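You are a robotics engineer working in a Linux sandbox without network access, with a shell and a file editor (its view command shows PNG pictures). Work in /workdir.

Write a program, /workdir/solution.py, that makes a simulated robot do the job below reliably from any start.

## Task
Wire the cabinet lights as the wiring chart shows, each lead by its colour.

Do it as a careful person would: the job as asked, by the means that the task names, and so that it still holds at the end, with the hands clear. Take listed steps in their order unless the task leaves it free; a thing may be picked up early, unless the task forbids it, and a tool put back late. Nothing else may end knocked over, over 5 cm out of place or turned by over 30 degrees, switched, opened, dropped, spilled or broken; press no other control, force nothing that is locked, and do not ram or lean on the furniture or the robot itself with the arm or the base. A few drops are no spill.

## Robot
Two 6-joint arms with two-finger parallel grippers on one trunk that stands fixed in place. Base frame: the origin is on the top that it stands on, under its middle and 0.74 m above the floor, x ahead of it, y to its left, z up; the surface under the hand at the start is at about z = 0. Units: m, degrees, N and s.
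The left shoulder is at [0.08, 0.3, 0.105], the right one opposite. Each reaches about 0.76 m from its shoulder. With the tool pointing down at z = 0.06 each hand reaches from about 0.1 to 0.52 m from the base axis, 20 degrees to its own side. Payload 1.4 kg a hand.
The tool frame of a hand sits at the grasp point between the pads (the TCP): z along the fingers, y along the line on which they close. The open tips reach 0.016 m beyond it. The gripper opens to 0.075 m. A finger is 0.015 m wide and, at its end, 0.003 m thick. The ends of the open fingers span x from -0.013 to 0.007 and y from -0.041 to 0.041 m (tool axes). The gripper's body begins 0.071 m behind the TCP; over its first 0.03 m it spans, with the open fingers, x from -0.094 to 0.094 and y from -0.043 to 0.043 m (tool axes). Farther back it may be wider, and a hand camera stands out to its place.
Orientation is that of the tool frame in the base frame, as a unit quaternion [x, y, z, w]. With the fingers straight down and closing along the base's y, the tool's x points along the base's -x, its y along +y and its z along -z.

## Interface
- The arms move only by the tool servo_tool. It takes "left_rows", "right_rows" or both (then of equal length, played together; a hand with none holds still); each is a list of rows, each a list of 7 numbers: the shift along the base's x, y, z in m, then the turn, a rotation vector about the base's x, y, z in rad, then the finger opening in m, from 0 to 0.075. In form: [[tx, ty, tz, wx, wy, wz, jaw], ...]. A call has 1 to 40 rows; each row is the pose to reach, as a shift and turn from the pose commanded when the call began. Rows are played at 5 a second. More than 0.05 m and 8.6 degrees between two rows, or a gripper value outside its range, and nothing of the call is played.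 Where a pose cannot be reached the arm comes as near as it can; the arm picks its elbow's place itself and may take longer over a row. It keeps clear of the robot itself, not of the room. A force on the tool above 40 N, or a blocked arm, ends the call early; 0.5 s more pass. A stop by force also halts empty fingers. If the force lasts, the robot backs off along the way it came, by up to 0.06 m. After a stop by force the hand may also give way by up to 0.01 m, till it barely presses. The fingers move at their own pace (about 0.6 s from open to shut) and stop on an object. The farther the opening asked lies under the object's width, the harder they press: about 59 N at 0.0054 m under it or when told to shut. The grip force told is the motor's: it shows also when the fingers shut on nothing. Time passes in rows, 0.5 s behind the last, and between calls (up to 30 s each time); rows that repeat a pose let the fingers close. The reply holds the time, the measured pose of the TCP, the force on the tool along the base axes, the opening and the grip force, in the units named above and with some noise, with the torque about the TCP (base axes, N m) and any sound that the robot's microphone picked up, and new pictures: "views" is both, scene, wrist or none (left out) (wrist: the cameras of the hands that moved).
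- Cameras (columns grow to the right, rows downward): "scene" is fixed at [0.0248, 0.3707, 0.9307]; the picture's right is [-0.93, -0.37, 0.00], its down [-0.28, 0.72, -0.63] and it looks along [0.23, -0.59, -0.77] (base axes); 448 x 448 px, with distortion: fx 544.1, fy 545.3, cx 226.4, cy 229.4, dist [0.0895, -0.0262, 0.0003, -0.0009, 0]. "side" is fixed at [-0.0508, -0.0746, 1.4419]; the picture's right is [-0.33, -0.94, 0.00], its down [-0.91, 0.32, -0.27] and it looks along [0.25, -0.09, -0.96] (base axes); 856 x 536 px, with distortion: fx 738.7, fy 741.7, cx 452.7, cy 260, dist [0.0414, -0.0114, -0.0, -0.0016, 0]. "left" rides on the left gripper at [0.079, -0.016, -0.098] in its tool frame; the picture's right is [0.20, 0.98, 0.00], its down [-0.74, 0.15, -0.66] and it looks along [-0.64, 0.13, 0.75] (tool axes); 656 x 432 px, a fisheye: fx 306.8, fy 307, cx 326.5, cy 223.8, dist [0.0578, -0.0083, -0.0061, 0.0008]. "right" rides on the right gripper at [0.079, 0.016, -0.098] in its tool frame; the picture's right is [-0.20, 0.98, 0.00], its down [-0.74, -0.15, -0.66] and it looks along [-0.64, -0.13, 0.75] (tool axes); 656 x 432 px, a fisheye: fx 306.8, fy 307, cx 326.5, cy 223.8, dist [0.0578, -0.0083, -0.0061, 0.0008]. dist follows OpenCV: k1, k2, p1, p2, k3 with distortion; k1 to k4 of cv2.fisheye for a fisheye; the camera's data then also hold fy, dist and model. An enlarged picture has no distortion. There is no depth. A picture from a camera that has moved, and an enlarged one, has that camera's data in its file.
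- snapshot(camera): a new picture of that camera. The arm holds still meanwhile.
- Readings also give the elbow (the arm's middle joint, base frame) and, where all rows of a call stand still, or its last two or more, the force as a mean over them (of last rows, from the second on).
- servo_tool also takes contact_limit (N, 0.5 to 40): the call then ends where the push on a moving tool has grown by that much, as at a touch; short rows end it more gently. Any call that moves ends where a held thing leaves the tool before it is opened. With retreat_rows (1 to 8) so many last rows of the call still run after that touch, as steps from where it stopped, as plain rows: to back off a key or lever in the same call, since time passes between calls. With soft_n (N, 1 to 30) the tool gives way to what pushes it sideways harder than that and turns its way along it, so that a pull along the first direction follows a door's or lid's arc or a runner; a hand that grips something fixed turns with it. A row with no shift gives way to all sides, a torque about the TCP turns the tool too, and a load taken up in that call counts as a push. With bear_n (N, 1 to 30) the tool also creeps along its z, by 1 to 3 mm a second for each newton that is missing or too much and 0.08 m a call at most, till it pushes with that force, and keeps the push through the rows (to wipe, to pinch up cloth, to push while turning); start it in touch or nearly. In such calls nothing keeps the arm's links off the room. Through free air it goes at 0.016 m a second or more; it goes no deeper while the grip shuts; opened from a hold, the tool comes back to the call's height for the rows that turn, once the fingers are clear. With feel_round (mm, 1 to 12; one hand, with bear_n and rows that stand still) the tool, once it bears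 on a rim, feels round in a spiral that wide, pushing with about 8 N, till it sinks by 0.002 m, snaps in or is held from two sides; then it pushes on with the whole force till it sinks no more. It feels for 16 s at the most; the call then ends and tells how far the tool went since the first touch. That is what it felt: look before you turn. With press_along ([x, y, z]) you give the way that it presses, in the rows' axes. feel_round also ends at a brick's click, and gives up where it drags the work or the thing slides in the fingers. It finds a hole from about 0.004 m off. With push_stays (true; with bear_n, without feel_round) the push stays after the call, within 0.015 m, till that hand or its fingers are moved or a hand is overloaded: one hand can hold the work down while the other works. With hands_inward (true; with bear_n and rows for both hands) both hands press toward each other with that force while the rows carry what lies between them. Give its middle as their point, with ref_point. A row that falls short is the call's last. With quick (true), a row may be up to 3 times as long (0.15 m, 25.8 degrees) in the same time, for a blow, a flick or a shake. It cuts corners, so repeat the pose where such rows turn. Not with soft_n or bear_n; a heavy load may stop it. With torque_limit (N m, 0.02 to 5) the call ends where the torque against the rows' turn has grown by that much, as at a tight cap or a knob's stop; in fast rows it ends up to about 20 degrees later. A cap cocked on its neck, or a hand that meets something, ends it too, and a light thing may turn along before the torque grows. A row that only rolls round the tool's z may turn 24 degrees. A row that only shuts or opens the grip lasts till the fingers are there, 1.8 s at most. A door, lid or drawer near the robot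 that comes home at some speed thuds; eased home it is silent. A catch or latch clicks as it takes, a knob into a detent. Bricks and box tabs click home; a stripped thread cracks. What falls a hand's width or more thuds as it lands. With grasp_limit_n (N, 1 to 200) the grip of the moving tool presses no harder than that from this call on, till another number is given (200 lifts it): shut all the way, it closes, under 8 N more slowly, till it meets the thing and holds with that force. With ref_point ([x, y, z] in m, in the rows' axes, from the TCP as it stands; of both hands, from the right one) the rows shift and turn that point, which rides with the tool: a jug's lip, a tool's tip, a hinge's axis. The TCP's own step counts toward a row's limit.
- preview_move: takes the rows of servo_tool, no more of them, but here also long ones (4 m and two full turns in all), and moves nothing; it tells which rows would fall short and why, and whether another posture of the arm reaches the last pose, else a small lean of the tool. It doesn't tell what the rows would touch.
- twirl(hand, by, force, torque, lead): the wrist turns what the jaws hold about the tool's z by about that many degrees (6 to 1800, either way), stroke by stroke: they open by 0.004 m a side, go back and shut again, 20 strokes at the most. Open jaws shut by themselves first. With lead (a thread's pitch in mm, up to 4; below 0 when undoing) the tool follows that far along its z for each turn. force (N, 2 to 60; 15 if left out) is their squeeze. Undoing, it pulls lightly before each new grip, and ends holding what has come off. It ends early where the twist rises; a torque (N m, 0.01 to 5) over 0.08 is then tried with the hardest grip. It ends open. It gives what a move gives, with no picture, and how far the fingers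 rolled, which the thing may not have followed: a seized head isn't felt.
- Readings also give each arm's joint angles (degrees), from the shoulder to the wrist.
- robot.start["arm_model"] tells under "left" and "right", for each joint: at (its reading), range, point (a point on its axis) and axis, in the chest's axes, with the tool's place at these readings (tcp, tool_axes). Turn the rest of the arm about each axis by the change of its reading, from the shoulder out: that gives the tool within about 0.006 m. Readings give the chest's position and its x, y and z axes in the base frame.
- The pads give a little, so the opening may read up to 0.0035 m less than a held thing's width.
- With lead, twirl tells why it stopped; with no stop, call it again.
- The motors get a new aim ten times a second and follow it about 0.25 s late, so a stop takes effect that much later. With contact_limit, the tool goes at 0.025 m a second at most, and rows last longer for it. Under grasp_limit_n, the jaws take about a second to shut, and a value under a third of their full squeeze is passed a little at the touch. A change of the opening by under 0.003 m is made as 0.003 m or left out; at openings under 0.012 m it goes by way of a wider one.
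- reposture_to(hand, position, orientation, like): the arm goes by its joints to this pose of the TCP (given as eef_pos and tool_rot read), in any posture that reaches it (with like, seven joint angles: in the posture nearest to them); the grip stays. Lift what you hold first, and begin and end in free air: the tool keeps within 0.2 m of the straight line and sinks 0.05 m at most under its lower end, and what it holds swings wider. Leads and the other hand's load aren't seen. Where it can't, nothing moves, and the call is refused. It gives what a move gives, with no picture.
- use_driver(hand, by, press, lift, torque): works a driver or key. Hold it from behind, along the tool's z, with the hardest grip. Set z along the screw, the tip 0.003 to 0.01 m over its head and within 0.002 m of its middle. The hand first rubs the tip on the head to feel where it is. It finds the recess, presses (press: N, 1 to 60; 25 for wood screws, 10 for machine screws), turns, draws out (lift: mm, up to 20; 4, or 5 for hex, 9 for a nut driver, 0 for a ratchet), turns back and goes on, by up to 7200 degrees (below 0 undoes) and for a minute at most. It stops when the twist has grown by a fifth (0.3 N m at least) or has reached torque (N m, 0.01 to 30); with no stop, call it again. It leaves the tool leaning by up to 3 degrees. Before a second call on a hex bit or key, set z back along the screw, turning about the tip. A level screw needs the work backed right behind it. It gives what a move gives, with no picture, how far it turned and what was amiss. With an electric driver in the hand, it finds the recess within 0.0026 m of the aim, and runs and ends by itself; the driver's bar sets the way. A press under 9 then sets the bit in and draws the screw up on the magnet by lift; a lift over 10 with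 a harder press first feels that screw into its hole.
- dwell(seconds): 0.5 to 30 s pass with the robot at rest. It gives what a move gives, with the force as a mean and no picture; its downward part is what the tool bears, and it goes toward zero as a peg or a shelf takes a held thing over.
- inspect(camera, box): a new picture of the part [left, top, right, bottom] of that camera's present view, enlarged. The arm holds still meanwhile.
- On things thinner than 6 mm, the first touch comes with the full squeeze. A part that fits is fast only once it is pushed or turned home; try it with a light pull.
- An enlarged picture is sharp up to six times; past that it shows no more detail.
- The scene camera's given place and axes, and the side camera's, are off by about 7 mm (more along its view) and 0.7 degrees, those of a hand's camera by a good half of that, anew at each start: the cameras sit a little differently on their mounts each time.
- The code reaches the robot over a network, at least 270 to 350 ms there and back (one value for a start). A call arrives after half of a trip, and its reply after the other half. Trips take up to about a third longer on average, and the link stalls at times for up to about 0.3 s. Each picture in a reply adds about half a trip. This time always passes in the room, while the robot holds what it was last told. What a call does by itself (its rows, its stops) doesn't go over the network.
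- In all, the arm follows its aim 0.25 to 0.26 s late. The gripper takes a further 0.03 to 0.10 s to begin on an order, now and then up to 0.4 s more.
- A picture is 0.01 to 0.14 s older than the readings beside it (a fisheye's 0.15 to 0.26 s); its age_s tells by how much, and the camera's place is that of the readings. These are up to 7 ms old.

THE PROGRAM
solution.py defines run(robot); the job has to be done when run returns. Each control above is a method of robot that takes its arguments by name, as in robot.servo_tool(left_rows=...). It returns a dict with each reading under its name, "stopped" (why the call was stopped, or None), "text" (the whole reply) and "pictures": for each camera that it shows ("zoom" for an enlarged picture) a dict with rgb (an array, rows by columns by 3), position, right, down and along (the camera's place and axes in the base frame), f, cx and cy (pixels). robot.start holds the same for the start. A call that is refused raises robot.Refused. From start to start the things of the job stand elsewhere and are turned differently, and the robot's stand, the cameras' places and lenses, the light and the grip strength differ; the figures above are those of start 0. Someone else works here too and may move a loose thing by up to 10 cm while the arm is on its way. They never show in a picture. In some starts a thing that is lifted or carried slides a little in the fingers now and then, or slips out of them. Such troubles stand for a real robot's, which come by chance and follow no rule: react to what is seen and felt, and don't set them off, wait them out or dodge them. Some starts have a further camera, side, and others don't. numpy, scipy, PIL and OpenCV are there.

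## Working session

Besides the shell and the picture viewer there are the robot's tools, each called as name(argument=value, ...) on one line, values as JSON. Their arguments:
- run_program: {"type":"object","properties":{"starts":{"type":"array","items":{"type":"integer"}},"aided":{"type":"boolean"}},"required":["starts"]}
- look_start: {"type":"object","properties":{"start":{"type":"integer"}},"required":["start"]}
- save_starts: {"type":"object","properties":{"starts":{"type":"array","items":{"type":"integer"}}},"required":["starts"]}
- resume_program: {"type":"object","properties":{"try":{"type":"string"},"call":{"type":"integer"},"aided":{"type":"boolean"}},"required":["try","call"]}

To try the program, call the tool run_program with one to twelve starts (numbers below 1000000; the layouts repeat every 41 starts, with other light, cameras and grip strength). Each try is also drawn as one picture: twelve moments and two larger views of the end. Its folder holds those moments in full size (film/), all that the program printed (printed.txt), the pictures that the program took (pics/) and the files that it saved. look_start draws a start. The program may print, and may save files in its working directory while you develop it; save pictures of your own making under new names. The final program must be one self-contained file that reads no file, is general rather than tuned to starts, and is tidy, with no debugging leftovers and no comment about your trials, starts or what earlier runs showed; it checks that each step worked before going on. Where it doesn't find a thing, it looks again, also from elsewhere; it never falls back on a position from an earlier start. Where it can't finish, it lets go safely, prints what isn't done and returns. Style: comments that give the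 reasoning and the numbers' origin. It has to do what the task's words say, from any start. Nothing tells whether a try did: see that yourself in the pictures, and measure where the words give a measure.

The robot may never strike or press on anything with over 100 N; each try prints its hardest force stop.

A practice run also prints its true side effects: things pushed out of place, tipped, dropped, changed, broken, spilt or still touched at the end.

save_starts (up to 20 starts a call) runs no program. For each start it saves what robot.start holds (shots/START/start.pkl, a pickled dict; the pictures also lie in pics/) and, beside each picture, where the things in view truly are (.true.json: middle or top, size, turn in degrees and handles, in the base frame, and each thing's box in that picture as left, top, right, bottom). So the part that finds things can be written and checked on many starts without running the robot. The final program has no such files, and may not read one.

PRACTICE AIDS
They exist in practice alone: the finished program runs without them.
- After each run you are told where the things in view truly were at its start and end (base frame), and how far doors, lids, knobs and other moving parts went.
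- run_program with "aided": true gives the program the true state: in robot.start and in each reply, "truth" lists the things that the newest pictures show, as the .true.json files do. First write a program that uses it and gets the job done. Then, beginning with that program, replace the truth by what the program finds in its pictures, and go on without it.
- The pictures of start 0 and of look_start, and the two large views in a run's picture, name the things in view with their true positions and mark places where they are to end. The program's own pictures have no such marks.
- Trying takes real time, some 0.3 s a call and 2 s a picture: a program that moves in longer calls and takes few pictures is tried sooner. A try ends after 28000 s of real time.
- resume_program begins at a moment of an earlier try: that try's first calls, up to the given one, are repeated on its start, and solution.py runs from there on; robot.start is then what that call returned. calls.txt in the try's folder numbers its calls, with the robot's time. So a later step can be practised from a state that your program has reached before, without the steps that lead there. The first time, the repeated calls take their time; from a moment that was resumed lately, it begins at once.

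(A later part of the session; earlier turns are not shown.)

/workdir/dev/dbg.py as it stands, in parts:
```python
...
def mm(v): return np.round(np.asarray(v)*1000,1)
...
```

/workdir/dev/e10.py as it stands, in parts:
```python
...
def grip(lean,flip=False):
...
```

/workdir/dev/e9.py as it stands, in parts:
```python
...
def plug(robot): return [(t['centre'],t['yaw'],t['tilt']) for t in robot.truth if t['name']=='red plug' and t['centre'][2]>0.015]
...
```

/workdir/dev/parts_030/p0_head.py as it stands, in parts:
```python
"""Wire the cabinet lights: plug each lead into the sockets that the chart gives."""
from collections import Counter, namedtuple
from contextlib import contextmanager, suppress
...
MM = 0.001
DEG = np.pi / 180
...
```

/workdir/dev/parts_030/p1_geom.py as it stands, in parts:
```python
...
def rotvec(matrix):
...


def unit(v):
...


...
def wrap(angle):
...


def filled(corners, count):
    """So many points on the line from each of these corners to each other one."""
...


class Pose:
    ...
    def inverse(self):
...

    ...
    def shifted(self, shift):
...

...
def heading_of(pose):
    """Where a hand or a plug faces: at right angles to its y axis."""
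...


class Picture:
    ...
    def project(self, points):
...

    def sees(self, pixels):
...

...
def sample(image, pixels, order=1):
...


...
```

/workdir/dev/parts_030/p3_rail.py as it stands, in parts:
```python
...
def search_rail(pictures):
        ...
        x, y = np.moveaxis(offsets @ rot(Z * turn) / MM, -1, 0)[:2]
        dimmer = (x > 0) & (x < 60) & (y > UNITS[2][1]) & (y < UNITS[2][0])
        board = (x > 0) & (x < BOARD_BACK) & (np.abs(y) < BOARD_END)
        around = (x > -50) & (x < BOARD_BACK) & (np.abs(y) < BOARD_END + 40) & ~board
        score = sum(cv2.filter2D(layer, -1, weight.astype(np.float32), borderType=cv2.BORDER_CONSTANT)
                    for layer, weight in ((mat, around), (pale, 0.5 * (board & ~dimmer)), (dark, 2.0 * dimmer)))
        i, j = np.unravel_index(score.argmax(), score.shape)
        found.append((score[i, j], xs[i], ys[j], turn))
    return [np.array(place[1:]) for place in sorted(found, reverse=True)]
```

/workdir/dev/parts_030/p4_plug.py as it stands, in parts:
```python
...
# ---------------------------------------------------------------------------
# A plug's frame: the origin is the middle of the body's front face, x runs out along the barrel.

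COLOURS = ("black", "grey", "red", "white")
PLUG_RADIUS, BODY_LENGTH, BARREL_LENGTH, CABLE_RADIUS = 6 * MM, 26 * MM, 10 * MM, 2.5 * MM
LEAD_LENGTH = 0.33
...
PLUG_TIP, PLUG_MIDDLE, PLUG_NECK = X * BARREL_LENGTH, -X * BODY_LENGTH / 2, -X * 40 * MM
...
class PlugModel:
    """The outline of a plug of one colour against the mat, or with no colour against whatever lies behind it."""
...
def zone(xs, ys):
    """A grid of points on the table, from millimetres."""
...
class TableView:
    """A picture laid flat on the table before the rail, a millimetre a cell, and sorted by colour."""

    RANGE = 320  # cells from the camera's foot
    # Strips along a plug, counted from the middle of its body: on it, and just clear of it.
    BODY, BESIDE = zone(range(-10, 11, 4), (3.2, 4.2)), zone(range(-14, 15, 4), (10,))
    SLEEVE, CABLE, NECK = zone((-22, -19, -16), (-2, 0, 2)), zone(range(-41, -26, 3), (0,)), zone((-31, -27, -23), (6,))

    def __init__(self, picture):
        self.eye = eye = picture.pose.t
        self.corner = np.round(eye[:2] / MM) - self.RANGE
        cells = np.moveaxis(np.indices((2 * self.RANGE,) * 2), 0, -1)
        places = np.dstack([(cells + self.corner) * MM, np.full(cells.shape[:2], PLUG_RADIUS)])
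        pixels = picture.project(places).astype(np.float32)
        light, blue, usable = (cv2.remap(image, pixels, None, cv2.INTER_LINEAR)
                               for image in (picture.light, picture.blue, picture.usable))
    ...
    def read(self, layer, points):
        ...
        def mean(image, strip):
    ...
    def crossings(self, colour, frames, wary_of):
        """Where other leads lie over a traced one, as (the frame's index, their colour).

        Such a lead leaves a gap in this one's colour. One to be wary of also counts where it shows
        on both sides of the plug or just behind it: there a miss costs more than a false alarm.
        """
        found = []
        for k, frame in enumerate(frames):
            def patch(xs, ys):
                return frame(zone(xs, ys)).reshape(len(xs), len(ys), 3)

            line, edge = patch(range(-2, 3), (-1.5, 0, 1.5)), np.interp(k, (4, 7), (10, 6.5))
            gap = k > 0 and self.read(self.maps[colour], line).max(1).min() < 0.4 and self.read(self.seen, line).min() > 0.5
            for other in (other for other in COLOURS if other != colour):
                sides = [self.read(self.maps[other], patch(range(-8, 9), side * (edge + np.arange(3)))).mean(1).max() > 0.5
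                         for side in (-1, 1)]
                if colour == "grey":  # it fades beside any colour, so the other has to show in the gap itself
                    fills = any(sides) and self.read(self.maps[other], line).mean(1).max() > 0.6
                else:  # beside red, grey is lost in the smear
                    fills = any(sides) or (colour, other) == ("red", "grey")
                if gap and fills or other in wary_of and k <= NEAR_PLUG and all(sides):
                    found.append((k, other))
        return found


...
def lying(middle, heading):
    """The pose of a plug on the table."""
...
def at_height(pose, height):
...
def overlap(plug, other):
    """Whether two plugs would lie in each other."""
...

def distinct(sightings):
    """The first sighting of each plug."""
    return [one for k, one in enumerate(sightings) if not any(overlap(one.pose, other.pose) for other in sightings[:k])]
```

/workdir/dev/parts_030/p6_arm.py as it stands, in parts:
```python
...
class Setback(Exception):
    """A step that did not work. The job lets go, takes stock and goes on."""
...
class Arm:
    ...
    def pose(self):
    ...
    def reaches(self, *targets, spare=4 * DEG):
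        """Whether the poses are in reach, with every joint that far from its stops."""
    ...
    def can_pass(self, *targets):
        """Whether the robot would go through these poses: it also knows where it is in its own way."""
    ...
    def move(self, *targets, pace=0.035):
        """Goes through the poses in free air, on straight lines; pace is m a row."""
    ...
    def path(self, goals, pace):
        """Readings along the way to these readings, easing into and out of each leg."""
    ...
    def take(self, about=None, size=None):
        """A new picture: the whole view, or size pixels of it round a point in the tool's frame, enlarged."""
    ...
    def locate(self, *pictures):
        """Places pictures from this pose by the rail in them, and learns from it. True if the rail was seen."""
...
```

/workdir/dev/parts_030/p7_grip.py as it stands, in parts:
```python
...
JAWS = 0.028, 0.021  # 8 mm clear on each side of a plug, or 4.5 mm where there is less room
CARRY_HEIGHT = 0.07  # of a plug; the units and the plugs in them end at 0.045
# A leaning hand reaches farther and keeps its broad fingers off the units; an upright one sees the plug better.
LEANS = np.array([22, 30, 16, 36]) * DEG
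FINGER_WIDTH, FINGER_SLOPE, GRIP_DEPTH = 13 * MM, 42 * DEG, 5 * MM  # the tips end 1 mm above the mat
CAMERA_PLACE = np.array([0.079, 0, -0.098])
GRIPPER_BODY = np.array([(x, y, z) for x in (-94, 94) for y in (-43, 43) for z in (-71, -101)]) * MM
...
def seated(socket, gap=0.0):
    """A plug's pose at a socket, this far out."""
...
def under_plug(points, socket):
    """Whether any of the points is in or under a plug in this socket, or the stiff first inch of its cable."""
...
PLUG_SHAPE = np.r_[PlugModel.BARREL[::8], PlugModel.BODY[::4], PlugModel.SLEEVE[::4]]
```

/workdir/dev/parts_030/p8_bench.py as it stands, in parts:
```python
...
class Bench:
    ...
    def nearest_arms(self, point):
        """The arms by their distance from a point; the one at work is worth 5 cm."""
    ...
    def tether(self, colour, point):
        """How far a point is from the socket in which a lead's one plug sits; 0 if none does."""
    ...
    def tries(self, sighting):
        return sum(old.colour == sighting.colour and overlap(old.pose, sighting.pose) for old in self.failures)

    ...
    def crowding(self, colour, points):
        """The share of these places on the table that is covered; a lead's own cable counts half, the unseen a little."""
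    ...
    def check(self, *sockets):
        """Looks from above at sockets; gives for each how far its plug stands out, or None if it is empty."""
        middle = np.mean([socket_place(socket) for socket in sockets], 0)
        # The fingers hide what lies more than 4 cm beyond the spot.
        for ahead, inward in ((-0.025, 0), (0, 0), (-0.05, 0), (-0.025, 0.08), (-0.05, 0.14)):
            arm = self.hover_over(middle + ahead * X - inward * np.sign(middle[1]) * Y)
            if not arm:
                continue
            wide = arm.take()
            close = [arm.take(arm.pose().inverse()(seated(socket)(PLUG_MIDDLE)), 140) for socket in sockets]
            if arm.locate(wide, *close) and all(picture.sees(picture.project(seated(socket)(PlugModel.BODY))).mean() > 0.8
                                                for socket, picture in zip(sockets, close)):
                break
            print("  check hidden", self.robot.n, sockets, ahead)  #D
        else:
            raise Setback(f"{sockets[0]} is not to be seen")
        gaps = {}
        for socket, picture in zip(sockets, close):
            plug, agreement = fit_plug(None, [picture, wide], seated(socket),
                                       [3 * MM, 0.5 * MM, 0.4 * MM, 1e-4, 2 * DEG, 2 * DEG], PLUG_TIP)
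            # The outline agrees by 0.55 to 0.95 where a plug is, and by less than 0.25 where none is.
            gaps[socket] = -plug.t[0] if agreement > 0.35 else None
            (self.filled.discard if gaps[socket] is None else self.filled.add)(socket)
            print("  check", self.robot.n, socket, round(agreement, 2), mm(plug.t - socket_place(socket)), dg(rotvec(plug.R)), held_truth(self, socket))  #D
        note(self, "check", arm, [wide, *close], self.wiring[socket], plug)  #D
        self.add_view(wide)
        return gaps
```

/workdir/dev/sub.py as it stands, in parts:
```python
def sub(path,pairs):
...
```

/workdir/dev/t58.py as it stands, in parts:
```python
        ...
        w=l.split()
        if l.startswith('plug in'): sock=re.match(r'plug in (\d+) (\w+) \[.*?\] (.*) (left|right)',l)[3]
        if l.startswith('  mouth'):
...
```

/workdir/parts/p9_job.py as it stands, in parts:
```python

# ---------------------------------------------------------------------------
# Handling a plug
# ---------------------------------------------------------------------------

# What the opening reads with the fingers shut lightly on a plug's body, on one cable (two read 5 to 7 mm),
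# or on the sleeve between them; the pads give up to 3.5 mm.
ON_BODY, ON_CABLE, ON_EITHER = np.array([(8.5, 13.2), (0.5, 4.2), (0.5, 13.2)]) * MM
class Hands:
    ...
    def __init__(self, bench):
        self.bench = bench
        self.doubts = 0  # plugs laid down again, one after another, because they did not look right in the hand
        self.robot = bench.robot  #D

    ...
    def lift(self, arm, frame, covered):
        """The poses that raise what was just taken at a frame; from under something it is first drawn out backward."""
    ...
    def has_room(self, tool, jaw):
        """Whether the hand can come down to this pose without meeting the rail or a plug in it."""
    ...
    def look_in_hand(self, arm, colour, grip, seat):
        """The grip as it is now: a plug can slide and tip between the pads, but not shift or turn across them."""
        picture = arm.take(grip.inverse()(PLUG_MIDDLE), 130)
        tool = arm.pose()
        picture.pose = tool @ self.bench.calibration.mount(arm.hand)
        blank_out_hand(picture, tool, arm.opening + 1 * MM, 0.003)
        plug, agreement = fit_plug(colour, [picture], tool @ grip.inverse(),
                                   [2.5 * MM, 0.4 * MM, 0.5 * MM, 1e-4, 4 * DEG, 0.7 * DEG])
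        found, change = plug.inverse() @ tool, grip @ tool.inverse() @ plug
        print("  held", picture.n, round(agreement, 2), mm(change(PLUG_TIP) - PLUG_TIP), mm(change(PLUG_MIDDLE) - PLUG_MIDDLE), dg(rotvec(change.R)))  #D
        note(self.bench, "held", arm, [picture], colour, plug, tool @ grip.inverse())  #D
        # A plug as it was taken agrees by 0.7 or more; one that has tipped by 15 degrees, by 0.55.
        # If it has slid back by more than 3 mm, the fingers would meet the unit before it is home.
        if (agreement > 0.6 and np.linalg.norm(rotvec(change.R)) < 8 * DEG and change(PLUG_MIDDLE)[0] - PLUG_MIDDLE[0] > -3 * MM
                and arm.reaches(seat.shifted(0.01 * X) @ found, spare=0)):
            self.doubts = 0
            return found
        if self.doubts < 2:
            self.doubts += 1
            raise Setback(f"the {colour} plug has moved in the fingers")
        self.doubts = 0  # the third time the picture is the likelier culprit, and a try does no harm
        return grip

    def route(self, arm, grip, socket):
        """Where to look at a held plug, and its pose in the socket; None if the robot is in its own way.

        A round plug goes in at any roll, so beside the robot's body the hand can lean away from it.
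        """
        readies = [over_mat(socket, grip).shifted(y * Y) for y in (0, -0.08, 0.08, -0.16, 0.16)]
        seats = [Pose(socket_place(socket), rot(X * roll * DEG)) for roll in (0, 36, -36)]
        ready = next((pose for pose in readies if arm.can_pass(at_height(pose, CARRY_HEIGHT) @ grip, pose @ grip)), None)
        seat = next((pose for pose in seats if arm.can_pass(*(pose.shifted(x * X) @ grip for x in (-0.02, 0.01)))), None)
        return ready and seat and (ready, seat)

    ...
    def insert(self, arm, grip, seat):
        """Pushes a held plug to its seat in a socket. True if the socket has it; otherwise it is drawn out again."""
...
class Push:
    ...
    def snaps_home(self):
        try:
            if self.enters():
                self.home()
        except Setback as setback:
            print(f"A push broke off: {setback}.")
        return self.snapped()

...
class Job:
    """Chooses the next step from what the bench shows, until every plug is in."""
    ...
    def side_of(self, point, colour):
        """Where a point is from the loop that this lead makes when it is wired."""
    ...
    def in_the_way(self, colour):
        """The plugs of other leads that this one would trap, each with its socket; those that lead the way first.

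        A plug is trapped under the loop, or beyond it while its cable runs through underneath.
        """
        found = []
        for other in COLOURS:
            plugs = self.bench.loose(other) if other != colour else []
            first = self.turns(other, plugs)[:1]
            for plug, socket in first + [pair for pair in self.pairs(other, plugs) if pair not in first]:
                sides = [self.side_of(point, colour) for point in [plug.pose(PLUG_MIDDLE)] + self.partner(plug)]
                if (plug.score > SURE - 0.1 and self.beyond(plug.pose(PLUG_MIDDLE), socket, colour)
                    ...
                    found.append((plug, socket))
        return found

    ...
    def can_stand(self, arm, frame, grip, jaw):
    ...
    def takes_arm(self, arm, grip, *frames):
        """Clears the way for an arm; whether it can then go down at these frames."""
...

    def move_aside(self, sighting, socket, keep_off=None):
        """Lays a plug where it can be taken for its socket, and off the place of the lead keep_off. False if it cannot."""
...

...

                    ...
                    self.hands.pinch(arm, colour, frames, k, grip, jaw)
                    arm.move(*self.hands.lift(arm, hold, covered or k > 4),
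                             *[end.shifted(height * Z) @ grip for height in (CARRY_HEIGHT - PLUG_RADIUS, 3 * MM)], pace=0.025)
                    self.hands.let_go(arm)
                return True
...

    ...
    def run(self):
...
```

```bash
cd /workdir && grep -h "^SETBACK" runs/02[3-9]_*/out.txt runs/030_*/out.txt | sed -E 's/SETBACK [0-9]+ //; s/(left|right)/H/g; s/(black|grey|red|white)/C/; s/[0-9]+/N/g' | cut -c1-140 | sort | uniq -c | sort -rn; grep -hv "#D" parts/p*.py | awk 'length>120' | wc -l;  grep -hv "#D" parts/p*.py | awk 'length>125' | wc -l; grep -h "^  held" runs/02[89]_*/out.txt runs/030_*/out.txt | python -c "
import sys,re,numpy as np
v=[(float(l.split()[2]),*map(float,re.findall(r'\[(.*?)\]',l)[1].split()),*map(float,re.findall(r'\[(.*?)\]',l)[2].split())) for l in sys.stdin]
v=np.array(v); print(len(v)); print(v[(abs(v[:,1])>1.8)|(abs(v[:,5])>4)|(v[:,0]<0.7)])"
```

```text
     23 Setback: no hand reaches a C plug.
     19 Setback: the fingers did not shut on what they should.
     15 Setback: the C plug has moved in the fingers.
      7 Setback: the H arm did not get there.
      5 Setback: no loose C plug is to be seen.
      2 Setback: the H arm was stopped in row N (H hand): the force on the tool passed its limit at N N (the readings are from after the stop); the 
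      2 Setback: the H arm was stopped in row N (H hand): the arm was blocked (arm near the robot's body); the commanded pose is now the measuC one.
      2 Setback: the C plug does not go in.
      2 Setback: something is in the H hand's way.
      1 Setback: the C plug is not between the fingers.
      1 Setback: the C plug has not stayed in DIMMER OUT.
      1 Setback: the C lead no longer lies there.
22
7
227
[[ 0.65 -2.3   0.7   0.3   0.   -3.3  -0.6 ]
 [ 0.92  2.3   0.    0.1  -0.   -1.    0.1 ]
 [ 0.78  1.9   0.8   0.   -0.   -4.4   0.4 ]
 [ 0.9   2.2  -0.1   0.1  -0.   -1.2   0.1 ]
 [ 0.99  2.1   0.4   0.1  -0.   -0.5   0.3 ]
 [ 1.    2.1   0.2  -0.1  -0.   -0.3  -0.7 ]
 [ 0.86 -2.2  -0.3   0.3  -0.    5.2   0.5 ]
 [ 0.81  2.8   1.1  -0.1   0.   -1.2   0.6 ]
 [ 0.74  2.    0.9  -0.1  -0.   -2.1   0.3 ]
 [ 0.61 -0.3   0.9   0.6  -0.   -1.5  -0.5 ]
 [ 0.9   2.5   0.1   0.2  -0.    0.1   0.2 ]
 [ 0.62  0.6   0.8   0.6   0.    4.1  -0.2 ]
 [ 0.02  1.7  -0.    0.2   0.   -1.5  -0.  ]
 [ 1.    2.   -0.4   0.4   0.   -1.2   0.3 ]
 [ 0.77  1.9   0.1   0.2  -0.   -1.5   0.3 ]
 [ 0.95  2.    0.3   0.2  -0.   -1.3   0.4 ]
 [ 0.92  2.5   0.    0.3   0.   -1.1   0.2 ]
 [ 0.95  1.9  -0.1   0.4  -0.   -1.5   0.1 ]
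 [ 0.59 -0.8   0.6   0.2  -0.   -3.    0.1 ]
 [ 0.96  3.5  -0.4   0.5   0.   -0.1  -0.1 ]
 [ 0.97  3.5   0.1   0.3   0.   -0.8  -0.5 ]
 [ 0.85 -2.7  -0.   -0.    0.   -0.4   0.1 ]
 [ 0.99  2.    0.2  -0.1  -0.   -0.8   0.4 ]
 [ 0.79  2.5   0.2   0.1   0.   -1.   -0.3 ]]
```

```bash
cd /workdir && grep -c "no loose" runs/02[3-9]_*/out.txt runs/030_*/out.txt | grep -v ":0"; grep -c "no hand reaches" runs/02[3-9]_*/out.txt runs/030_*/out.txt | grep -v ":0";  grep -c "near the robot" runs/02[3-9]_*/out.txt runs/030_*/out.txt | grep -v ":0"; grep -n -v "#D" parts/p*.py | awk -F: '{l=$0; sub(/^[^:]*:[^:]*:/,"",l); if (length(l)>120) print $1":"$2": "l}'
```

```text
runs/027_start22/out.txt:5
runs/025_start4/out.txt:4
runs/025_start9/out.txt:6
runs/026_start19/out.txt:13
runs/025_start9/out.txt:4
parts/p4_plug.py:222:             gap = k > 0 and self.read(self.maps[colour], line).max(1).min() < 0.4 and self.read(self.seen, line).min() > 0.5
parts/p4_plug.py:224:                 sides = [self.read(self.maps[other], patch(range(-8, 9), side * (edge + np.arange(3)))).mean(1).max() > 0.5
parts/p5_chart.py:18:     light, blue = ((sample(image, pixels) * seen).sum(1) / (seen.sum(1) + 1e-6) for image in (picture.light, picture.blue))
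parts/p8_bench.py:153:         """How many of the plugs in sockets are not home, by the sounds: one snaps as it latches and pops if pulled out."""
parts/p8_bench.py:167:         self.sightings = [one for one in self.sightings if one.colour != sighting.colour or not overlap(one.pose, sighting.pose)]
parts/p8_bench.py:185:         """A lead's loose plugs, each newly seen from above: looked for where they were, then farther and farther off."""
parts/p8_bench.py:237:         """The share of these places on the table that is covered; a lead's own cable counts half, the unseen a little."""
parts/p8_bench.py:239:         covered = sum(view.read(view.covered, points) - 0.5 * view.read(view.maps[colour], points) for view in self.views)
parts/p8_bench.py:252:             if arm.locate(wide, *close) and all(picture.sees(picture.project(seated(socket)(PlugModel.BODY))).mean() > 0.8
parts/p9_job.py:130:         if (agreement > 0.6 and np.linalg.norm(rotvec(change.R)) < 8 * DEG and change(PLUG_MIDDLE)[0] - PLUG_MIDDLE[0] > -3 * MM
parts/p9_job.py:147:         ready = next((pose for pose in readies if arm.can_pass(at_height(pose, CARRY_HEIGHT) @ grip, pose @ grip)), None)
parts/p9_job.py:148:         seat = next((pose for pose in seats if arm.can_pass(*(pose.shifted(x * X) @ grip for x in (-0.02, 0.01)))), None)
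parts/p9_job.py:232:         """It snaps at 17 to 26 N, but only if it is straight. One that has tipped is rocked back, then the other way."""
parts/p9_job.py:408:             route = arm.can_pass(at_height(plug, CARRY_HEIGHT) @ grip, plug @ grip) and self.hands.route(arm, grip, socket)
parts/p9_job.py:459:             for lean, turn, arm in product(np.array([10, 0, 22, -12, 33]) * DEG, (0, np.pi), bench.nearest_arms(frames[k].t)):
parts/p9_job.py:465:         return self.hands.has_room(frame @ grip, jaw) and arm.reaches(frame @ grip, frame.shifted(CARRY_HEIGHT * Z) @ grip)
parts/p9_job.py:498:                 if (bench.tether(colour, end.t) < LEAD_LENGTH - 5 * MM * k - 0.02 and self.can_stand(arm, end, grip, JAWS[0])
parts/p9_job.py:523:             for y in np.arange(max(min(plug.t[1], target[1]) - 0.18, -0.5), min(max(plug.t[1], target[1]) + 0.18, 0.5), 0.02):
parts/p9_job.py:538:                                       + 0.8 * np.linalg.norm(place.t - plug.t) + pull * np.linalg.norm(place.t - target), place))
parts/p9_job.py:542:         """Lays a plug where it can be taken for its socket, and off the place of the lead keep_off. False if it cannot."""
parts/p9_job.py:546:             sprung = lying(place(PLUG_MIDDLE) + 0.03 * unit(plug.t - place.t), np.mean([heading_of(place), heading_of(plug)]))
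parts/p9_job.py:565:                              *[end.shifted(height * Z) @ grip for height in (CARRY_HEIGHT - PLUG_RADIUS, 3 * MM)], pace=0.025)
```

```bash
cd /workdir && cat > dev/edit8.py <<'EOF'
import sys; sys.path.insert(0,'dev')
from sub import sub
sub('parts/p0_head.py',[
 ('"""Wire the cabinet lights: plug each lead into the sockets that the chart gives."""\n','''"""Wire the cabinet lights: plug each lead into the two sockets that the chart gives for its colour.

The motors' readings are off by millimetres and degrees, and a socket forgives 1.5 mm. So all work is
done in the frame of the rail that carries the units: each hand picture is placed by the rail's outline
in it, and a filter learns from these how the readings err. A plug is taken by its body, looked at in
the fingers, brought to its socket and pushed until the snap is heard. A plug that a wired lead would
trap is laid aside first, and one that lies under another lead is drawn out by its cable. At the end
every socket is looked at again.
"""
''')])
sub('parts/p2b_fit.py',[])
sub('parts/p3_rail.py',[
 ('''
# ---------------------------------------------------------------------------
# The rail
''','''

# ---------------------------------------------------------------------------
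# The rail
'''),
 ('for place in sorted(found, reverse=True)]\n\n','for place in sorted(found, reverse=True)]\n')])
sub('parts/p4_plug.py',[
 ('''            gap = k > 0 and self.read(self.maps[colour], line).max(1).min() < 0.4 and self.read(self.seen, line).min() > 0.5
''','''            strips = [patch(range(-8, 9), side * (edge + np.arange(3))) for side in (-1, 1)]
            gap = k > 0 and self.read(self.maps[colour], line).max(1).min() < 0.4 < self.read(self.seen, line).min()
'''),
 (('                sides = [self.read(self.maps[other], patch','                if colour == "grey"'),
  '''                sides = [self.read(self.maps[other], strip).mean(1).max() > 0.5 for strip in strips]
'''),
 ('''    SLEEVE, CABLE, NECK = zone((-22, -19, -16), (-2, 0, 2)), zone(range(-41, -26, 3), (0,)), zone((-31, -27, -23), (6,))
''','''    SLEEVE, CABLE = zone((-22, -19, -16), (-2, 0, 2)), zone(range(-41, -26, 3), (0,))
    NECK = zone((-31, -27, -23), (6,))
'''),
 ('''# A plug's frame: the origin is the middle of the body's front face, x runs out along the barrel.
''','''# A plug's frame: the origin is the middle of the body's front face, x runs out along the barrel.
# The sizes are measured in enlarged hand pictures.
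'''),
])
sub('parts/p5_chart.py',[
 ('''    light, blue = ((sample(image, pixels) * seen).sum(1) / (seen.sum(1) + 1e-6) for image in (picture.light, picture.blue))
''','''    light, blue = ((sample(image, pixels) * seen).sum(1) / (seen.sum(1) + 1e-6)
                   for image in (picture.light, picture.blue))
''')])
sub('parts/p8_bench.py',[
 ('"""How many of the plugs in sockets are not home, by the sounds: one snaps as it latches and pops if pulled out."""',
  '"""How many plugs in sockets are not home, by the sounds: one snaps as it latches, and pops if pulled out."""'),
 ('''        self.sightings = [one for one in self.sightings if one.colour != sighting.colour or not overlap(one.pose, sighting.pose)]
''','''        self.sightings = [one for one in self.sightings if not same_plug(one, sighting)]
'''),
 ('sum(old.colour == sighting.colour and overlap(old.pose, sighting.pose) for old in self.failures)','sum(same_plug(old, sighting) for old in self.failures)'),
 ('''"""A lead's loose plugs, each newly seen from above: looked for where they were, then farther and farther off."""''',
  '''"""A lead's loose plugs, each newly seen from above: sought where they were, then ever farther off."""'''),
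 ('''"""The share of these places on the table that is covered; a lead's own cable counts half, the unseen a little."""''',
  '''"""The covered share of these places on the table; a lead's own cable counts half, the unseen a little."""'''),
 ('''        covered = sum(view.read(view.covered, points) - 0.5 * view.read(view.maps[colour], points) for view in self.views)
''','''        covered = sum(view.read(view.covered, points) - 0.5 * view.read(view.maps[colour], points)
                      for view in self.views)
'''),
 (('            if arm.locate(wide, *close) and all(','                break\n            print("  check hidden"'),
  '''            bodies = [seated(socket)(PlugModel.BODY) for socket in sockets]
            if arm.locate(wide, *close) and all(picture.sees(picture.project(body)).mean() > 0.8
                                                for body, picture in zip(bodies, close)):
'''),
 ('''            (self.filled.discard if gaps[socket] is None else self.filled.add)(socket)
''','''            if gaps[socket] is None:
                self.filled.discard(socket)
            else:
                self.filled.add(socket)
'''),
])
sub('parts/p4_plug.py',[
 ('''def distinct(sightings):
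    """The first sighting of each plug."""
    return [one for k, one in enumerate(sightings) if not any(overlap(one.pose, other.pose) for other in sightings[:k])]
''','''def same_plug(one, other):
    return one.colour == other.colour and overlap(one.pose, other.pose)


def distinct(sightings):
    """The first sighting of each plug."""
    return [one for k, one in enumerate(sightings) if not any(same_plug(one, other) for other in sightings[:k])]
''')])
sub('parts/p9_job.py',[
 ('''        picture = arm.take(grip.inverse()(PLUG_MIDDLE), 130)
''','''        if arm.opening < ON_BODY[0]:
            raise Setback(f"the {colour} plug has slipped out of the fingers")
        picture = arm.take(grip.inverse()(PLUG_MIDDLE), 130)
'''),
 (('        if (agreement > 0.6 and np.linalg.norm(rotvec(change.R))','            self.doubts = 0\n            return found'),
  '''        tipped, slid = np.linalg.norm(rotvec(change.R)), (PLUG_MIDDLE - change(PLUG_MIDDLE))[0]
        if (agreement > 0.6 and tipped < 8 * DEG and slid < 3 * MM
                and arm.reaches(seat.shifted(0.01 * X) @ found, spare=0)):
'''),
 (('        ready = next((pose for pose in readies','        return ready and seat'),
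  '''        ready = next((pose for pose in readies
                      if arm.can_pass(at_height(pose, CARRY_HEIGHT) @ grip, pose @ grip)), None)
        seat = next((pose for pose in seats
                     if arm.can_pass(pose.shifted(-0.02 * X) @ grip, pose.shifted(0.01 * X) @ grip)), None)
'''),
 ('"""It snaps at 17 to 26 N, but only if it is straight. One that has tipped is rocked back, then the other way."""',
  '"""A plug snaps at 17 to 26 N, but only if it is straight. One that has tipped is rocked, back first."""'),
 ('''            route = arm.can_pass(at_height(plug, CARRY_HEIGHT) @ grip, plug @ grip) and self.hands.route(arm, grip, socket)
''','''            route = (arm.can_pass(at_height(plug, CARRY_HEIGHT) @ grip, plug @ grip)
                     and self.hands.route(arm, grip, socket))
'''),
 ('''            for lean, turn, arm in product(np.array([10, 0, 22, -12, 33]) * DEG, (0, np.pi), bench.nearest_arms(frames[k].t)):
''','''            for lean, turn, arm in product(PINCH_LEANS, (0, np.pi), bench.nearest_arms(frames[k].t)):
'''),
 ('''        return self.hands.has_room(frame @ grip, jaw) and arm.reaches(frame @ grip, frame.shifted(CARRY_HEIGHT * Z) @ grip)
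''','''        tool = frame @ grip
        return self.hands.has_room(tool, jaw) and arm.reaches(tool, tool.shifted(CARRY_HEIGHT * Z))
'''),
 ('''                if (bench.tether(colour, end.t) < LEAD_LENGTH - 5 * MM * k - 0.02 and self.can_stand(arm, end, grip, JAWS[0])
                        and self.takes_arm(arm, grip, hold, end)):
''','''                slack = LEAD_LENGTH - 5 * MM * k - bench.tether(colour, end.t)
                if slack > 0.02 and self.can_stand(arm, end, grip, JAWS[0]) and self.takes_arm(arm, grip, hold, end):
'''),
 (('        found = []\n        for x in (-0.05, -0.08','    def move_aside'),'''        right, left = np.clip(np.sort([plug.t[1], target[1]]) + [-0.18, 0.18], -0.5, 0.5)
        found = []
        for x, y in product((-0.05, -0.08, -0.11, -0.14, -0.2), np.arange(right, left, 0.02)):
            sides = [[self.side_of(point, other) for point in [(x, y)] + partner] for other in loops]
            cable = np.linspace((x - 0.03, y, 0), tail, 20)
            # Not under a loop, nor across it from the other end; the two ends stay in their order; not past
            # another loose plug, which would be carried back over this lead and link with it; nor lying on one.
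            fault = (sum((both[0] == "under") + 0.2 * (set(both) == {"left", "right"}) for both in sides)
                     + 0.3 * any(order * (y - point[1]) < 0.04 for point in partner)
                     + 0.7 * any(all((y - other[1]) * (end - other[1]) < 0 for end in ends) for other in neighbours)
                     + 0.4 * any(np.linalg.norm(cable - other, axis=1).min() < 0.025 for other in neighbours))
            for heading in np.array([0, -25, 25, -50, 50, -75, 75]) * DEG:
                place = lying((x, y), heading)
                if (overlap(place, plug) and abs(wrap(heading - heading_of(plug))) < 20 * DEG
                        or any(under_plug(place(PLUG_SHAPE), other) for other in bench.filled)
                        or bench.tether(colour, place.t) > LEAD_LENGTH - 0.08):
                    continue
                way = 0.8 * np.linalg.norm(place.t - plug.t) + pull * np.linalg.norm(place.t - target)
                found.append((fault + 2.5 * bench.crowding(colour, place(room)) + 0.06 * abs(heading) + way, place))
        return [place for _, place in sorted(found, key=lambda pair: pair[0])]

'''),
 ('"""Lays a plug where it can be taken for its socket, and off the place of the lead keep_off. False if it cannot."""',
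  '"""Lays a plug where it can be taken for its socket, off the place of the lead keep_off. False if it cannot."""'),
 ('''            sprung = lying(place(PLUG_MIDDLE) + 0.03 * unit(plug.t - place.t), np.mean([heading_of(place), heading_of(plug)]))
''','''            sprung = lying(place(PLUG_MIDDLE) + 0.03 * unit(plug.t - place.t),
                           (heading_of(place) + heading_of(plug)) / 2)
'''),
 ('''                    arm.move(*self.hands.lift(arm, hold, covered or k > 4),
                             *[end.shifted(height * Z) @ grip for height in (CARRY_HEIGHT - PLUG_RADIUS, 3 * MM)], pace=0.025)
''','''                    over, down = (end.shifted(height * Z) @ grip for height in (CARRY_HEIGHT - PLUG_RADIUS, 3 * MM))
                    arm.move(*self.hands.lift(arm, hold, covered or k > 4), over, down, pace=0.025)
'''),
 ('''            except Setback as setback:
                print("SETBACK", self.robot.n, end=" ")  #D
''','''            except (Setback, ValueError, cv2.error) as setback:  # the last two: a picture that defeats a fit
                print("SETBACK", self.robot.n, end=" ")  #D
                if not isinstance(setback, Setback): __import__("traceback").print_exc(file=__import__("sys").stdout)  #D
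'''),
])
sub('parts/p7_grip.py',[
 ('''LEANS = np.array([22, 30, 16, 36]) * DEG
''','''LEANS = np.array([22, 30, 16, 36]) * DEG
PINCH_LEANS = np.array([10, 0, 22, -12, 33]) * DEG  # away from the units, the hand leans only as its reach asks
''')])
EOF
python dev/edit8.py && cat > dev/final.sh <<'EOF'
#!/bin/bash
cd /workdir; { cat parts/p*.py | grep -v '#D$'; printf '\n\ndef run(robot):\n    Job(robot).run()\n'; } > "${1:-solution.py}"
EOF
bash dev/final.sh dev/F.py && awk 'length>120' dev/F.py; python dev/names.py dev/F.py; wc -l dev/F.py; python -c "
import numpy as np; print(issubclass(np.linalg.LinAlgError,ValueError))"; bash dev/build.sh dev/full.py; python dev/t51.py 030_start37 030_start38 030_start69 2>&1 | grep -v "^    "
```

```text
unused local pixels in pixel_motion
unused local angles in lathe
unused local hull in outline
unused local outside in outline
unused local inside in outline
unused local d in genexpr
unused local edge in crossings
unused local step in nudge
unused local plug in trace
unused local shares in company
unused local limit in take_stock
unused local radius in holds
unused globals ['run']
unused methods/attrs ['__call__', '__init__', '__matmul__']
unknown attrs []
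2020 dev/F.py
True
030_start37 same to the end
030_start38 same to the end
030_start69 same to the end
```

run_program(starts=[82,83,85,87,88,89,90,93,94], aided=true)

```text
start 82: the program ran to its end; ended at 903 s after 548 calls; force stops 0; side effects: none; picture: runs/031_start82/film.png
truly, at the start (base frame, m): grey lead middle [0.257, -0.252, 0.003]; grey plug middle [0.336, -0.165, 0.006], turned -64.0 degrees; grey plug middle [0.363, -0.258, 0.006], turned -67.0 degrees; black lead middle [0.191, -0.036, 0.002]; black plug middle [0.253, 0.057, 0.006], turned -60.0 degrees; black plug middle [0.303, -0.029, 0.006], turned -60.0 degrees; white lead middle [0.162, -0.555, 0.002]; white plug middle [0.218, -0.458, 0.006], turned -56.0 degrees; white plug middle [0.273, -0.54, 0.006], turned -56.0 degrees; red lead middle [0.248, -0.353, 0.003]; red plug middle [0.35, -0.324, 0.006], turned -104.0 degrees; red plug middle [0.342, -0.425, 0.006], turned -106.0 degrees; wiring chart middle [0.649, -0.273, 0.133], turned -91.0 degrees; pine offcut middle [0.66, 0.18, 0.01], turned -92.0 degrees
truly, at the end (base frame, m): grey lead middle [0.33, 0.031, 0.014]; grey plug middle [0.427, 0.095, 0.03], turned -89.0 degrees; grey plug middle [0.426, -0.015, 0.031], turned -90.0 degrees; black lead middle [0.327, -0.141, 0.016]; black plug middle [0.426, -0.095, 0.031], turned -91.0 degrees; black plug middle [0.427, -0.194, 0.031], turned -91.0 degrees; white lead middle [0.327, -0.293, 0.015]; white plug middle [0.427, -0.246, 0.03], turned -90.0 degrees; white plug middle [0.427, -0.34, 0.03], turned -90.0 degrees; red lead middle [0.33, -0.55, 0.016]; red plug middle [0.427, -0.48, 0.03], turned -89.0 degrees; red plug middle [0.427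, -0.615, 0.03], turned -90.0 degrees; wiring chart middle [0.649, -0.273, 0.133], turned -91.0 degrees; pine offcut middle [0.66, 0.18, 0.01], turned -92.0 degrees
done 8 calls 548 setbacks 3
real 2456 cpu 61 MB 432

start 83: the program ran to its end; ended at 739 s after 476 calls; force stops 0; side effects: none; picture: runs/031_start83/film.png
truly, at the start (base frame, m): grey lead middle [0.276, 0.198, 0.002]; grey plug middle [0.388, 0.19, 0.006], turned -120.0 degrees; grey plug middle [0.338, 0.104, 0.006], turned -121.0 degrees; black lead middle [0.2, 0.296, 0.002]; black plug middle [0.296, 0.369, 0.006], turned -69.0 degrees; black plug middle [0.3, 0.269, 0.006], turned -77.0 degrees; white lead middle [0.214, -0.288, 0.002]; white plug middle [0.294, -0.208, 0.006], turned -71.0 degrees; white plug middle [0.326, -0.303, 0.006], turned -71.0 degrees; red lead middle [0.192, -0.064, 0.002]; red plug middle [0.252, 0.031, 0.006], turned -59.0 degrees; red plug middle [0.304, -0.054, 0.006], turned -59.0 degrees; pine offcut middle [0.665, -0.44, 0.01], turned -87.0 degrees; pine offcut middle [0.66, 0.48, 0.01], turned -92.0 degrees; wiring chart middle [0.686, -0.012, 0.133], turned -90.0 degrees
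truly, at the end (base frame, m): grey lead middle [0.327, 0.339, 0.015]; grey plug middle [0.427, 0.395, 0.03], turned -90.0 degrees; grey plug middle [0.427, 0.285, 0.03], turned -90.0 degrees; black lead middle [0.327, 0.149, 0.015]; black plug middle [0.427, 0.205, 0.03], turned -89.0 degrees; black plug middle [0.427, 0.106, 0.03], turned -89.0 degrees; white lead middle [0.327, 0.009, 0.014]; white plug middle [0.427, 0.054, 0.03], turned -90.0 degrees; white plug middle [0.427, -0.04, 0.029], turned -90.0 degrees; red lead middle [0.329, -0.248, 0.015]; red plug middle [0.427, -0.18, 0.03], turned -91.0 degrees; red plug middle [0.427, -0.315, 0.03], turned -90.0 degrees; pine offcut middle [0.665, -0.44, 0.01], turned -87.0 degrees; pine offcut middle [0.66, 0.48, 0.01], turned -92.0 degrees
done 8 calls 476 setbacks 0
real 1992 cpu 55 MB 368

start 85: the program ran to its end; ended at 752 s after 451 calls; force stops 0; side effects: none; picture: runs/031_start85/film.png
truly, at the start (base frame, m): grey lead middle [0.274, 0.061, 0.002]; grey plug middle [0.33, 0.159, 0.006], turned -56.0 degrees; grey plug middle [0.386, 0.077, 0.006], turned -56.0 degrees; black lead middle [0.175, 0.305, 0.002]; black plug middle [0.287, 0.295, 0.006], turned -122.0 degrees; black plug middle [0.235, 0.209, 0.006], turned -122.0 degrees; white lead middle [0.225, -0.204, 0.002]; white plug middle [0.337, -0.188, 0.006], turned -108.0 degrees; white plug middle [0.305, -0.283, 0.006], turned -108.0 degrees; red lead middle [0.163, -0.052, 0.003]; red plug middle [0.241, 0.029, 0.006], turned -71.0 degrees; red plug middle [0.274, -0.066, 0.006], turned -70.0 degrees; pine offcut middle [0.665, -0.44, 0.01], turned -87.0 degrees; pine offcut middle [0.66, 0.48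, 0.01], turned -92.0 degrees; wiring chart middle [0.66, 0.002, 0.133], turned -89.0 degrees
truly, at the end (base frame, m): grey lead middle [0.328, 0.333, 0.014]; grey plug middle [0.427, 0.395, 0.03], turned -89.0 degrees; grey plug middle [0.427, 0.285, 0.03], turned -90.0 degrees; black lead middle [0.328, 0.154, 0.015]; black plug middle [0.427, 0.205, 0.03], turned -90.0 degrees; black plug middle [0.427, 0.106, 0.03], turned -89.0 degrees; white lead middle [0.327, 0.009, 0.014]; white plug middle [0.427, 0.054, 0.03], turned -90.0 degrees; white plug middle [0.427, -0.04, 0.03], turned -90.0 degrees; red lead middle [0.329, -0.249, 0.015]; red plug middle [0.427, -0.18, 0.03], turned -91.0 degrees; red plug middle [0.427, -0.315, 0.03], turned -89.0 degrees; pine offcut middle [0.665, -0.44, 0.01], turned -87.0 degrees; pine offcut middle [0.66, 0.48, 0.01], turned -92.0 degrees
done 8 calls 451 setbacks 1
real 2133 cpu 64 MB 364

start 87: the program ran to its end; ended at 1084 s after 615 calls; force stops 0; side effects: none; picture: runs/031_start87/film.png
truly, at the start (base frame, m): grey lead middle [0.26, 0.022, 0.003]; grey plug middle [0.319, 0.118, 0.006], turned -57.0 degrees; grey plug middle [0.372, 0.035, 0.007], turned -58.0 degrees; black lead middle [0.227, 0.268, 0.002]; black plug middle [0.276, 0.369, 0.006], turned -52.0 degrees; black plug middle [0.338, 0.291, 0.006], turned -52.0 degrees; white lead middle [0.288, -0.354, 0.002]; white plug middle [0.365, -0.272, 0.006], turned -70.0 degrees; white plug middle [0.4, -0.366, 0.006], turned -70.0 degrees; red lead middle [0.293, -0.036, 0.003]; red plug middle [0.404, -0.014, 0.006], turned -105.0 degrees; red plug middle [0.377, -0.111, 0.006], turned -106.0 degrees; pine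 offcut middle [0.665, -0.44, 0.01], turned -87.0 degrees; pine offcut middle [0.66, 0.48, 0.01], turned -92.0 degrees; wiring chart middle [0.653, 0.003, 0.133], turned -89.0 degrees
truly, at the end (base frame, m): grey lead middle [0.341, 0.306, 0.017]; grey plug middle [0.427, 0.395, 0.03], turned -90.0 degrees; grey plug middle [0.426, 0.285, 0.031], turned -89.0 degrees; black lead middle [0.327, 0.153, 0.015]; black plug middle [0.427, 0.205, 0.03], turned -90.0 degrees; black plug middle [0.427, 0.106, 0.03], turned -90.0 degrees; white lead middle [0.327, 0.01, 0.014]; white plug middle [0.427, 0.054, 0.03], turned -90.0 degrees; white plug middle [0.427, -0.04, 0.03], turned -91.0 degrees; red lead middle [0.367, -0.199, 0.017]; red plug middle [0.426, -0.314, 0.03], turned -94.0 degrees; red plug middle [0.426, -0.179, 0.03], turned -93.0 degrees; pine offcut middle [0.665, -0.44, 0.01], turned -87.0 degrees; pine offcut middle [0.66, 0.48, 0.01], turned -92.0 degrees
done 8 calls 615 setbacks 3
real 2598 cpu 75 MB 342

start 88: the program ran to its end; ended at 628 s after 382 calls; force stops 0; side effects: none; picture: runs/031_start88/film.png
truly, at the start (base frame, m): grey lead middle [0.282, 0.116, 0.002]; grey plug middle [0.391, 0.144, 0.006], turned -102.0 degrees; grey plug middle [0.371, 0.046, 0.006], turned -102.0 degrees; black lead middle [0.256, 0.305, 0.002]; black plug middle [0.368, 0.316, 0.006], turned -111.0 degrees; black plug middle [0.332, 0.222, 0.006], turned -111.0 degrees; white lead middle [0.259, -0.121, 0.003]; white plug middle [0.369, -0.096, 0.006], turned -103.0 degrees; white plug middle [0.346, -0.194, 0.006], turned -103.0 degrees; red lead middle [0.207, -0.04, 0.002]; red plug middle [0.315, -0.006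, 0.006], turned -99.0 degrees; red plug middle [0.299, -0.106, 0.006], turned -95.0 degrees; pine offcut middle [0.665, -0.44, 0.01], turned -87.0 degrees; pine offcut middle [0.66, 0.48, 0.01], turned -92.0 degrees; wiring chart middle [0.669, 0.017, 0.133], turned -90.0 degrees
truly, at the end (base frame, m): grey lead middle [0.327, 0.34, 0.014]; grey plug middle [0.427, 0.395, 0.03], turned -90.0 degrees; grey plug middle [0.427, 0.285, 0.03], turned -89.0 degrees; black lead middle [0.327, 0.153, 0.015]; black plug middle [0.427, 0.205, 0.03], turned -89.0 degrees; black plug middle [0.427, 0.106, 0.03], turned -89.0 degrees; white lead middle [0.33, -0.001, 0.017]; white plug middle [0.427, 0.054, 0.03], turned -89.0 degrees; white plug middle [0.427, -0.04, 0.03], turned -90.0 degrees; red lead middle [0.329, -0.248, 0.014]; red plug middle [0.427, -0.18, 0.031], turned -91.0 degrees; red plug middle [0.427, -0.315, 0.03], turned -90.0 degrees; pine offcut middle [0.665, -0.44, 0.01], turned -87.0 degrees; pine offcut middle [0.66, 0.48, 0.01], turned -92.0 degrees
done 8 calls 382 setbacks 0
real 1605 cpu 45 MB 313

start 89: the program ran to its end; ended at 707 s after 438 calls; force stops 0; side effects: none; picture: runs/031_start89/film.png
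truly, at the start (base frame, m): grey lead middle [0.185, -0.231, 0.002]; grey plug middle [0.277, -0.167, 0.006], turned -81.0 degrees; grey plug middle [0.292, -0.266, 0.006], turned -82.0 degrees; black lead middle [0.246, 0.001, 0.002]; black plug middle [0.358, 0.007, 0.006], turned -113.0 degrees; black plug middle [0.319, -0.085, 0.006], turned -113.0 degrees; white lead middle [0.258, -0.561, 0.002]; white plug middle [0.335, -0.479, 0.006], turned -69.0 degrees; white plug middle [0.37, -0.572, 0.006], turned -69.0 degrees; red lead middle [0.203, -0.339, 0.002]; red plug middle [0.311, -0.305, 0.006], turned -100.0 degrees; red plug middle [0.293, -0.403, 0.006], turned -100.0 degrees; wiring chart middle [0.61, -0.286, 0.133], turned -89.0 degrees; pine offcut middle [0.61, 0.18, 0.01], turned -92.0 degrees
truly, at the end (base frame, m): grey lead middle [0.283, 0.026, 0.019]; grey plug middle [0.377, 0.095, 0.03], turned -91.0 degrees; grey plug middle [0.376, -0.015, 0.031], turned -89.0 degrees; black lead middle [0.277, -0.144, 0.015]; black plug middle [0.376, -0.094, 0.03], turned -92.0 degrees; black plug middle [0.377, -0.194, 0.03], turned -91.0 degrees; white lead middle [0.277, -0.293, 0.016]; white plug middle [0.377, -0.246, 0.031], turned -90.0 degrees; white plug middle [0.377, -0.34, 0.031], turned -89.0 degrees; red lead middle [0.284, -0.536, 0.016]; red plug middle [0.377, -0.48, 0.03], turned -90.0 degrees; red plug middle [0.377, -0.615, 0.03], turned -90.0 degrees; wiring chart middle [0.61, -0.286, 0.133], turned -89.0 degrees; pine offcut middle [0.61, 0.18, 0.01], turned -92.0 degrees
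done 8 calls 438 setbacks 0
real 1824 cpu 51 MB 328

start 90: the program ran to its end; ended at 683 s after 416 calls; force stops 0; side effects: none; picture: runs/031_start90/film.png
truly, at the start (base frame, m): grey lead middle [0.256, -0.147, 0.002]; grey plug middle [0.348, -0.081, 0.006], turned -80.0 degrees; grey plug middle [0.364, -0.18, 0.006], turned -80.0 degrees; black lead middle [0.235, 0.047, 0.002]; black plug middle [0.343, 0.08, 0.006], turned -99.0 degrees; black plug middle [0.327, -0.018, 0.006], turned -99.0 degrees; white lead middle [0.217, -0.521, 0.002]; white plug middle [0.328, -0.505, 0.006], turned -108.0 degrees; white plug middle [0.297, -0.6, 0.006], turned -108.0 degrees; red lead middle [0.187, -0.379, 0.002]; red plug middle [0.249, -0.284, 0.006], turned -60.0 degrees; red plug middle [0.299, -0.37, 0.006], turned -60.0 degrees; wiring chart middle [0.662, -0.283, 0.133], turned -86.0 degrees; pine offcut middle [0.66, 0.18, 0.01], turned -92.0 degrees
truly, at the end (base frame, m): grey lead middle [0.327, 0.041, 0.015]; grey plug middle [0.427, 0.095, 0.03], turned -90.0 degrees; grey plug middle [0.427, -0.015, 0.03], turned -90.0 degrees; black lead middle [0.327, -0.145, 0.016]; black plug middle [0.427, -0.095, 0.03], turned -91.0 degrees; black plug middle [0.427, -0.194, 0.031], turned -90.0 degrees; white lead middle [0.327, -0.294, 0.016]; white plug middle [0.427, -0.246, 0.03], turned -90.0 degrees; white plug middle [0.427, -0.34, 0.031], turned -90.0 degrees; red lead middle [0.329, -0.55, 0.014]; red plug middle [0.427, -0.48, 0.03], turned -90.0 degrees; red plug middle [0.427, -0.615, 0.03], turned -89.0 degrees; wiring chart middle [0.662, -0.283, 0.133], turned -86.0 degrees; pine offcut middle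 [0.66, 0.18, 0.01], turned -92.0 degrees
done 8 calls 416 setbacks 0
real 1698 cpu 50 MB 351

start 93: the program ran to its end; ended at 616 s after 381 calls; force stops 0; side effects: none; picture: runs/031_start93/film.png
truly, at the start (base frame, m): grey lead middle [0.251, 0.16, 0.002]; grey plug middle [0.361, 0.136, 0.006], turned -129.0 degrees; grey plug middle [0.298, 0.058, 0.006], turned -129.0 degrees; black lead middle [0.256, 0.347, 0.002]; black plug middle [0.368, 0.338, 0.006], turned -121.0 degrees; black plug middle [0.317, 0.252, 0.006], turned -121.0 degrees; white lead middle [0.266, -0.348, 0.002]; white plug middle [0.321, -0.25, 0.006], turned -56.0 degrees; white plug middle [0.377, -0.332, 0.006], turned -56.0 degrees; red lead middle [0.305, -0.06, 0.002]; red plug middle [0.417, -0.052, 0.006], turned -112.0 degrees; red plug middle [0.379, -0.145, 0.006], turned -112.0 degrees; pine offcut middle [0.665, -0.44, 0.01], turned -87.0 degrees; pine offcut middle [0.66, 0.48, 0.01], turned -92.0 degrees; wiring chart middle [0.667, -0.003, 0.133], turned -85.0 degrees
truly, at the end (base frame, m): grey lead middle [0.327, 0.341, 0.015]; grey plug middle [0.427, 0.395, 0.03], turned -90.0 degrees; grey plug middle [0.427, 0.285, 0.031], turned -90.0 degrees; black lead middle [0.327, 0.153, 0.016]; black plug middle [0.427, 0.205, 0.031], turned -89.0 degrees; black plug middle [0.427, 0.106, 0.03], turned -89.0 degrees; white lead middle [0.327, 0.009, 0.015]; white plug middle [0.427, 0.054, 0.03], turned -90.0 degrees; white plug middle [0.427, -0.04, 0.03], turned -90.0 degrees; red lead middle [0.329, -0.248, 0.014]; red plug middle [0.427, -0.18, 0.03], turned -91.0 degrees; red plug middle [0.427, -0.315, 0.03], turned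 -90.0 degrees; pine offcut middle [0.665, -0.44, 0.01], turned -87.0 degrees; pine offcut middle [0.66, 0.48, 0.01], turned -92.0 degrees
done 8 calls 381 setbacks 0
real 1650 cpu 43 MB 328

start 94: the program ran to its end; ended at 815 s after 488 calls; force stops 0; side effects: none; picture: runs/031_start94/film.png
truly, at the start (base frame, m): grey lead middle [0.277, 0.14, 0.002]; grey plug middle [0.39, 0.136, 0.006], turned -118.0 degrees; grey plug middle [0.343, 0.048, 0.006], turned -118.0 degrees; black lead middle [0.223, 0.354, 0.002]; black plug middle [0.331, 0.385, 0.006], turned -100.0 degrees; black plug middle [0.314, 0.287, 0.006], turned -100.0 degrees; white lead middle [0.16, -0.107, 0.003]; white plug middle [0.273, -0.106, 0.007], turned -116.0 degrees; white plug middle [0.228, -0.196, 0.006], turned -116.0 degrees; red lead middle [0.278, -0.098, 0.002]; red plug middle [0.375, -0.04, 0.006], turned -86.0 degrees; red plug middle [0.383, -0.14, 0.006], turned -86.0 degrees; pine offcut middle [0.665, -0.44, 0.01], turned -87.0 degrees; pine offcut middle [0.66, 0.48, 0.01], turned -92.0 degrees; wiring chart middle [0.644, 0.006, 0.133], turned -91.0 degrees
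truly, at the end (base frame, m): grey lead middle [0.328, 0.34, 0.013]; grey plug middle [0.427, 0.395, 0.03], turned -90.0 degrees; grey plug middle [0.427, 0.285, 0.03], turned -90.0 degrees; black lead middle [0.328, 0.151, 0.015]; black plug middle [0.426, 0.205, 0.031], turned -89.0 degrees; black plug middle [0.427, 0.106, 0.03], turned -89.0 degrees; white lead middle [0.327, 0.004, 0.015]; white plug middle [0.426, 0.054, 0.03], turned -89.0 degrees; white plug middle [0.427, -0.04, 0.03], turned -89.0 degrees; red lead middle [0.329, -0.248, 0.015]; red plug middle [0.427, -0.18, 0.031], turned -91.0 degrees; red plug middle [0.427, -0.315, 0.03], turned -90.0 degrees; pine offcut middle [0.665, -0.44, 0.01], turned -87.0 degrees; pine offcut middle [0.66, 0.48, 0.01], turned -92.0 degrees
done 8 calls 488 setbacks 0
real 2081 cpu 53 MB 332
```

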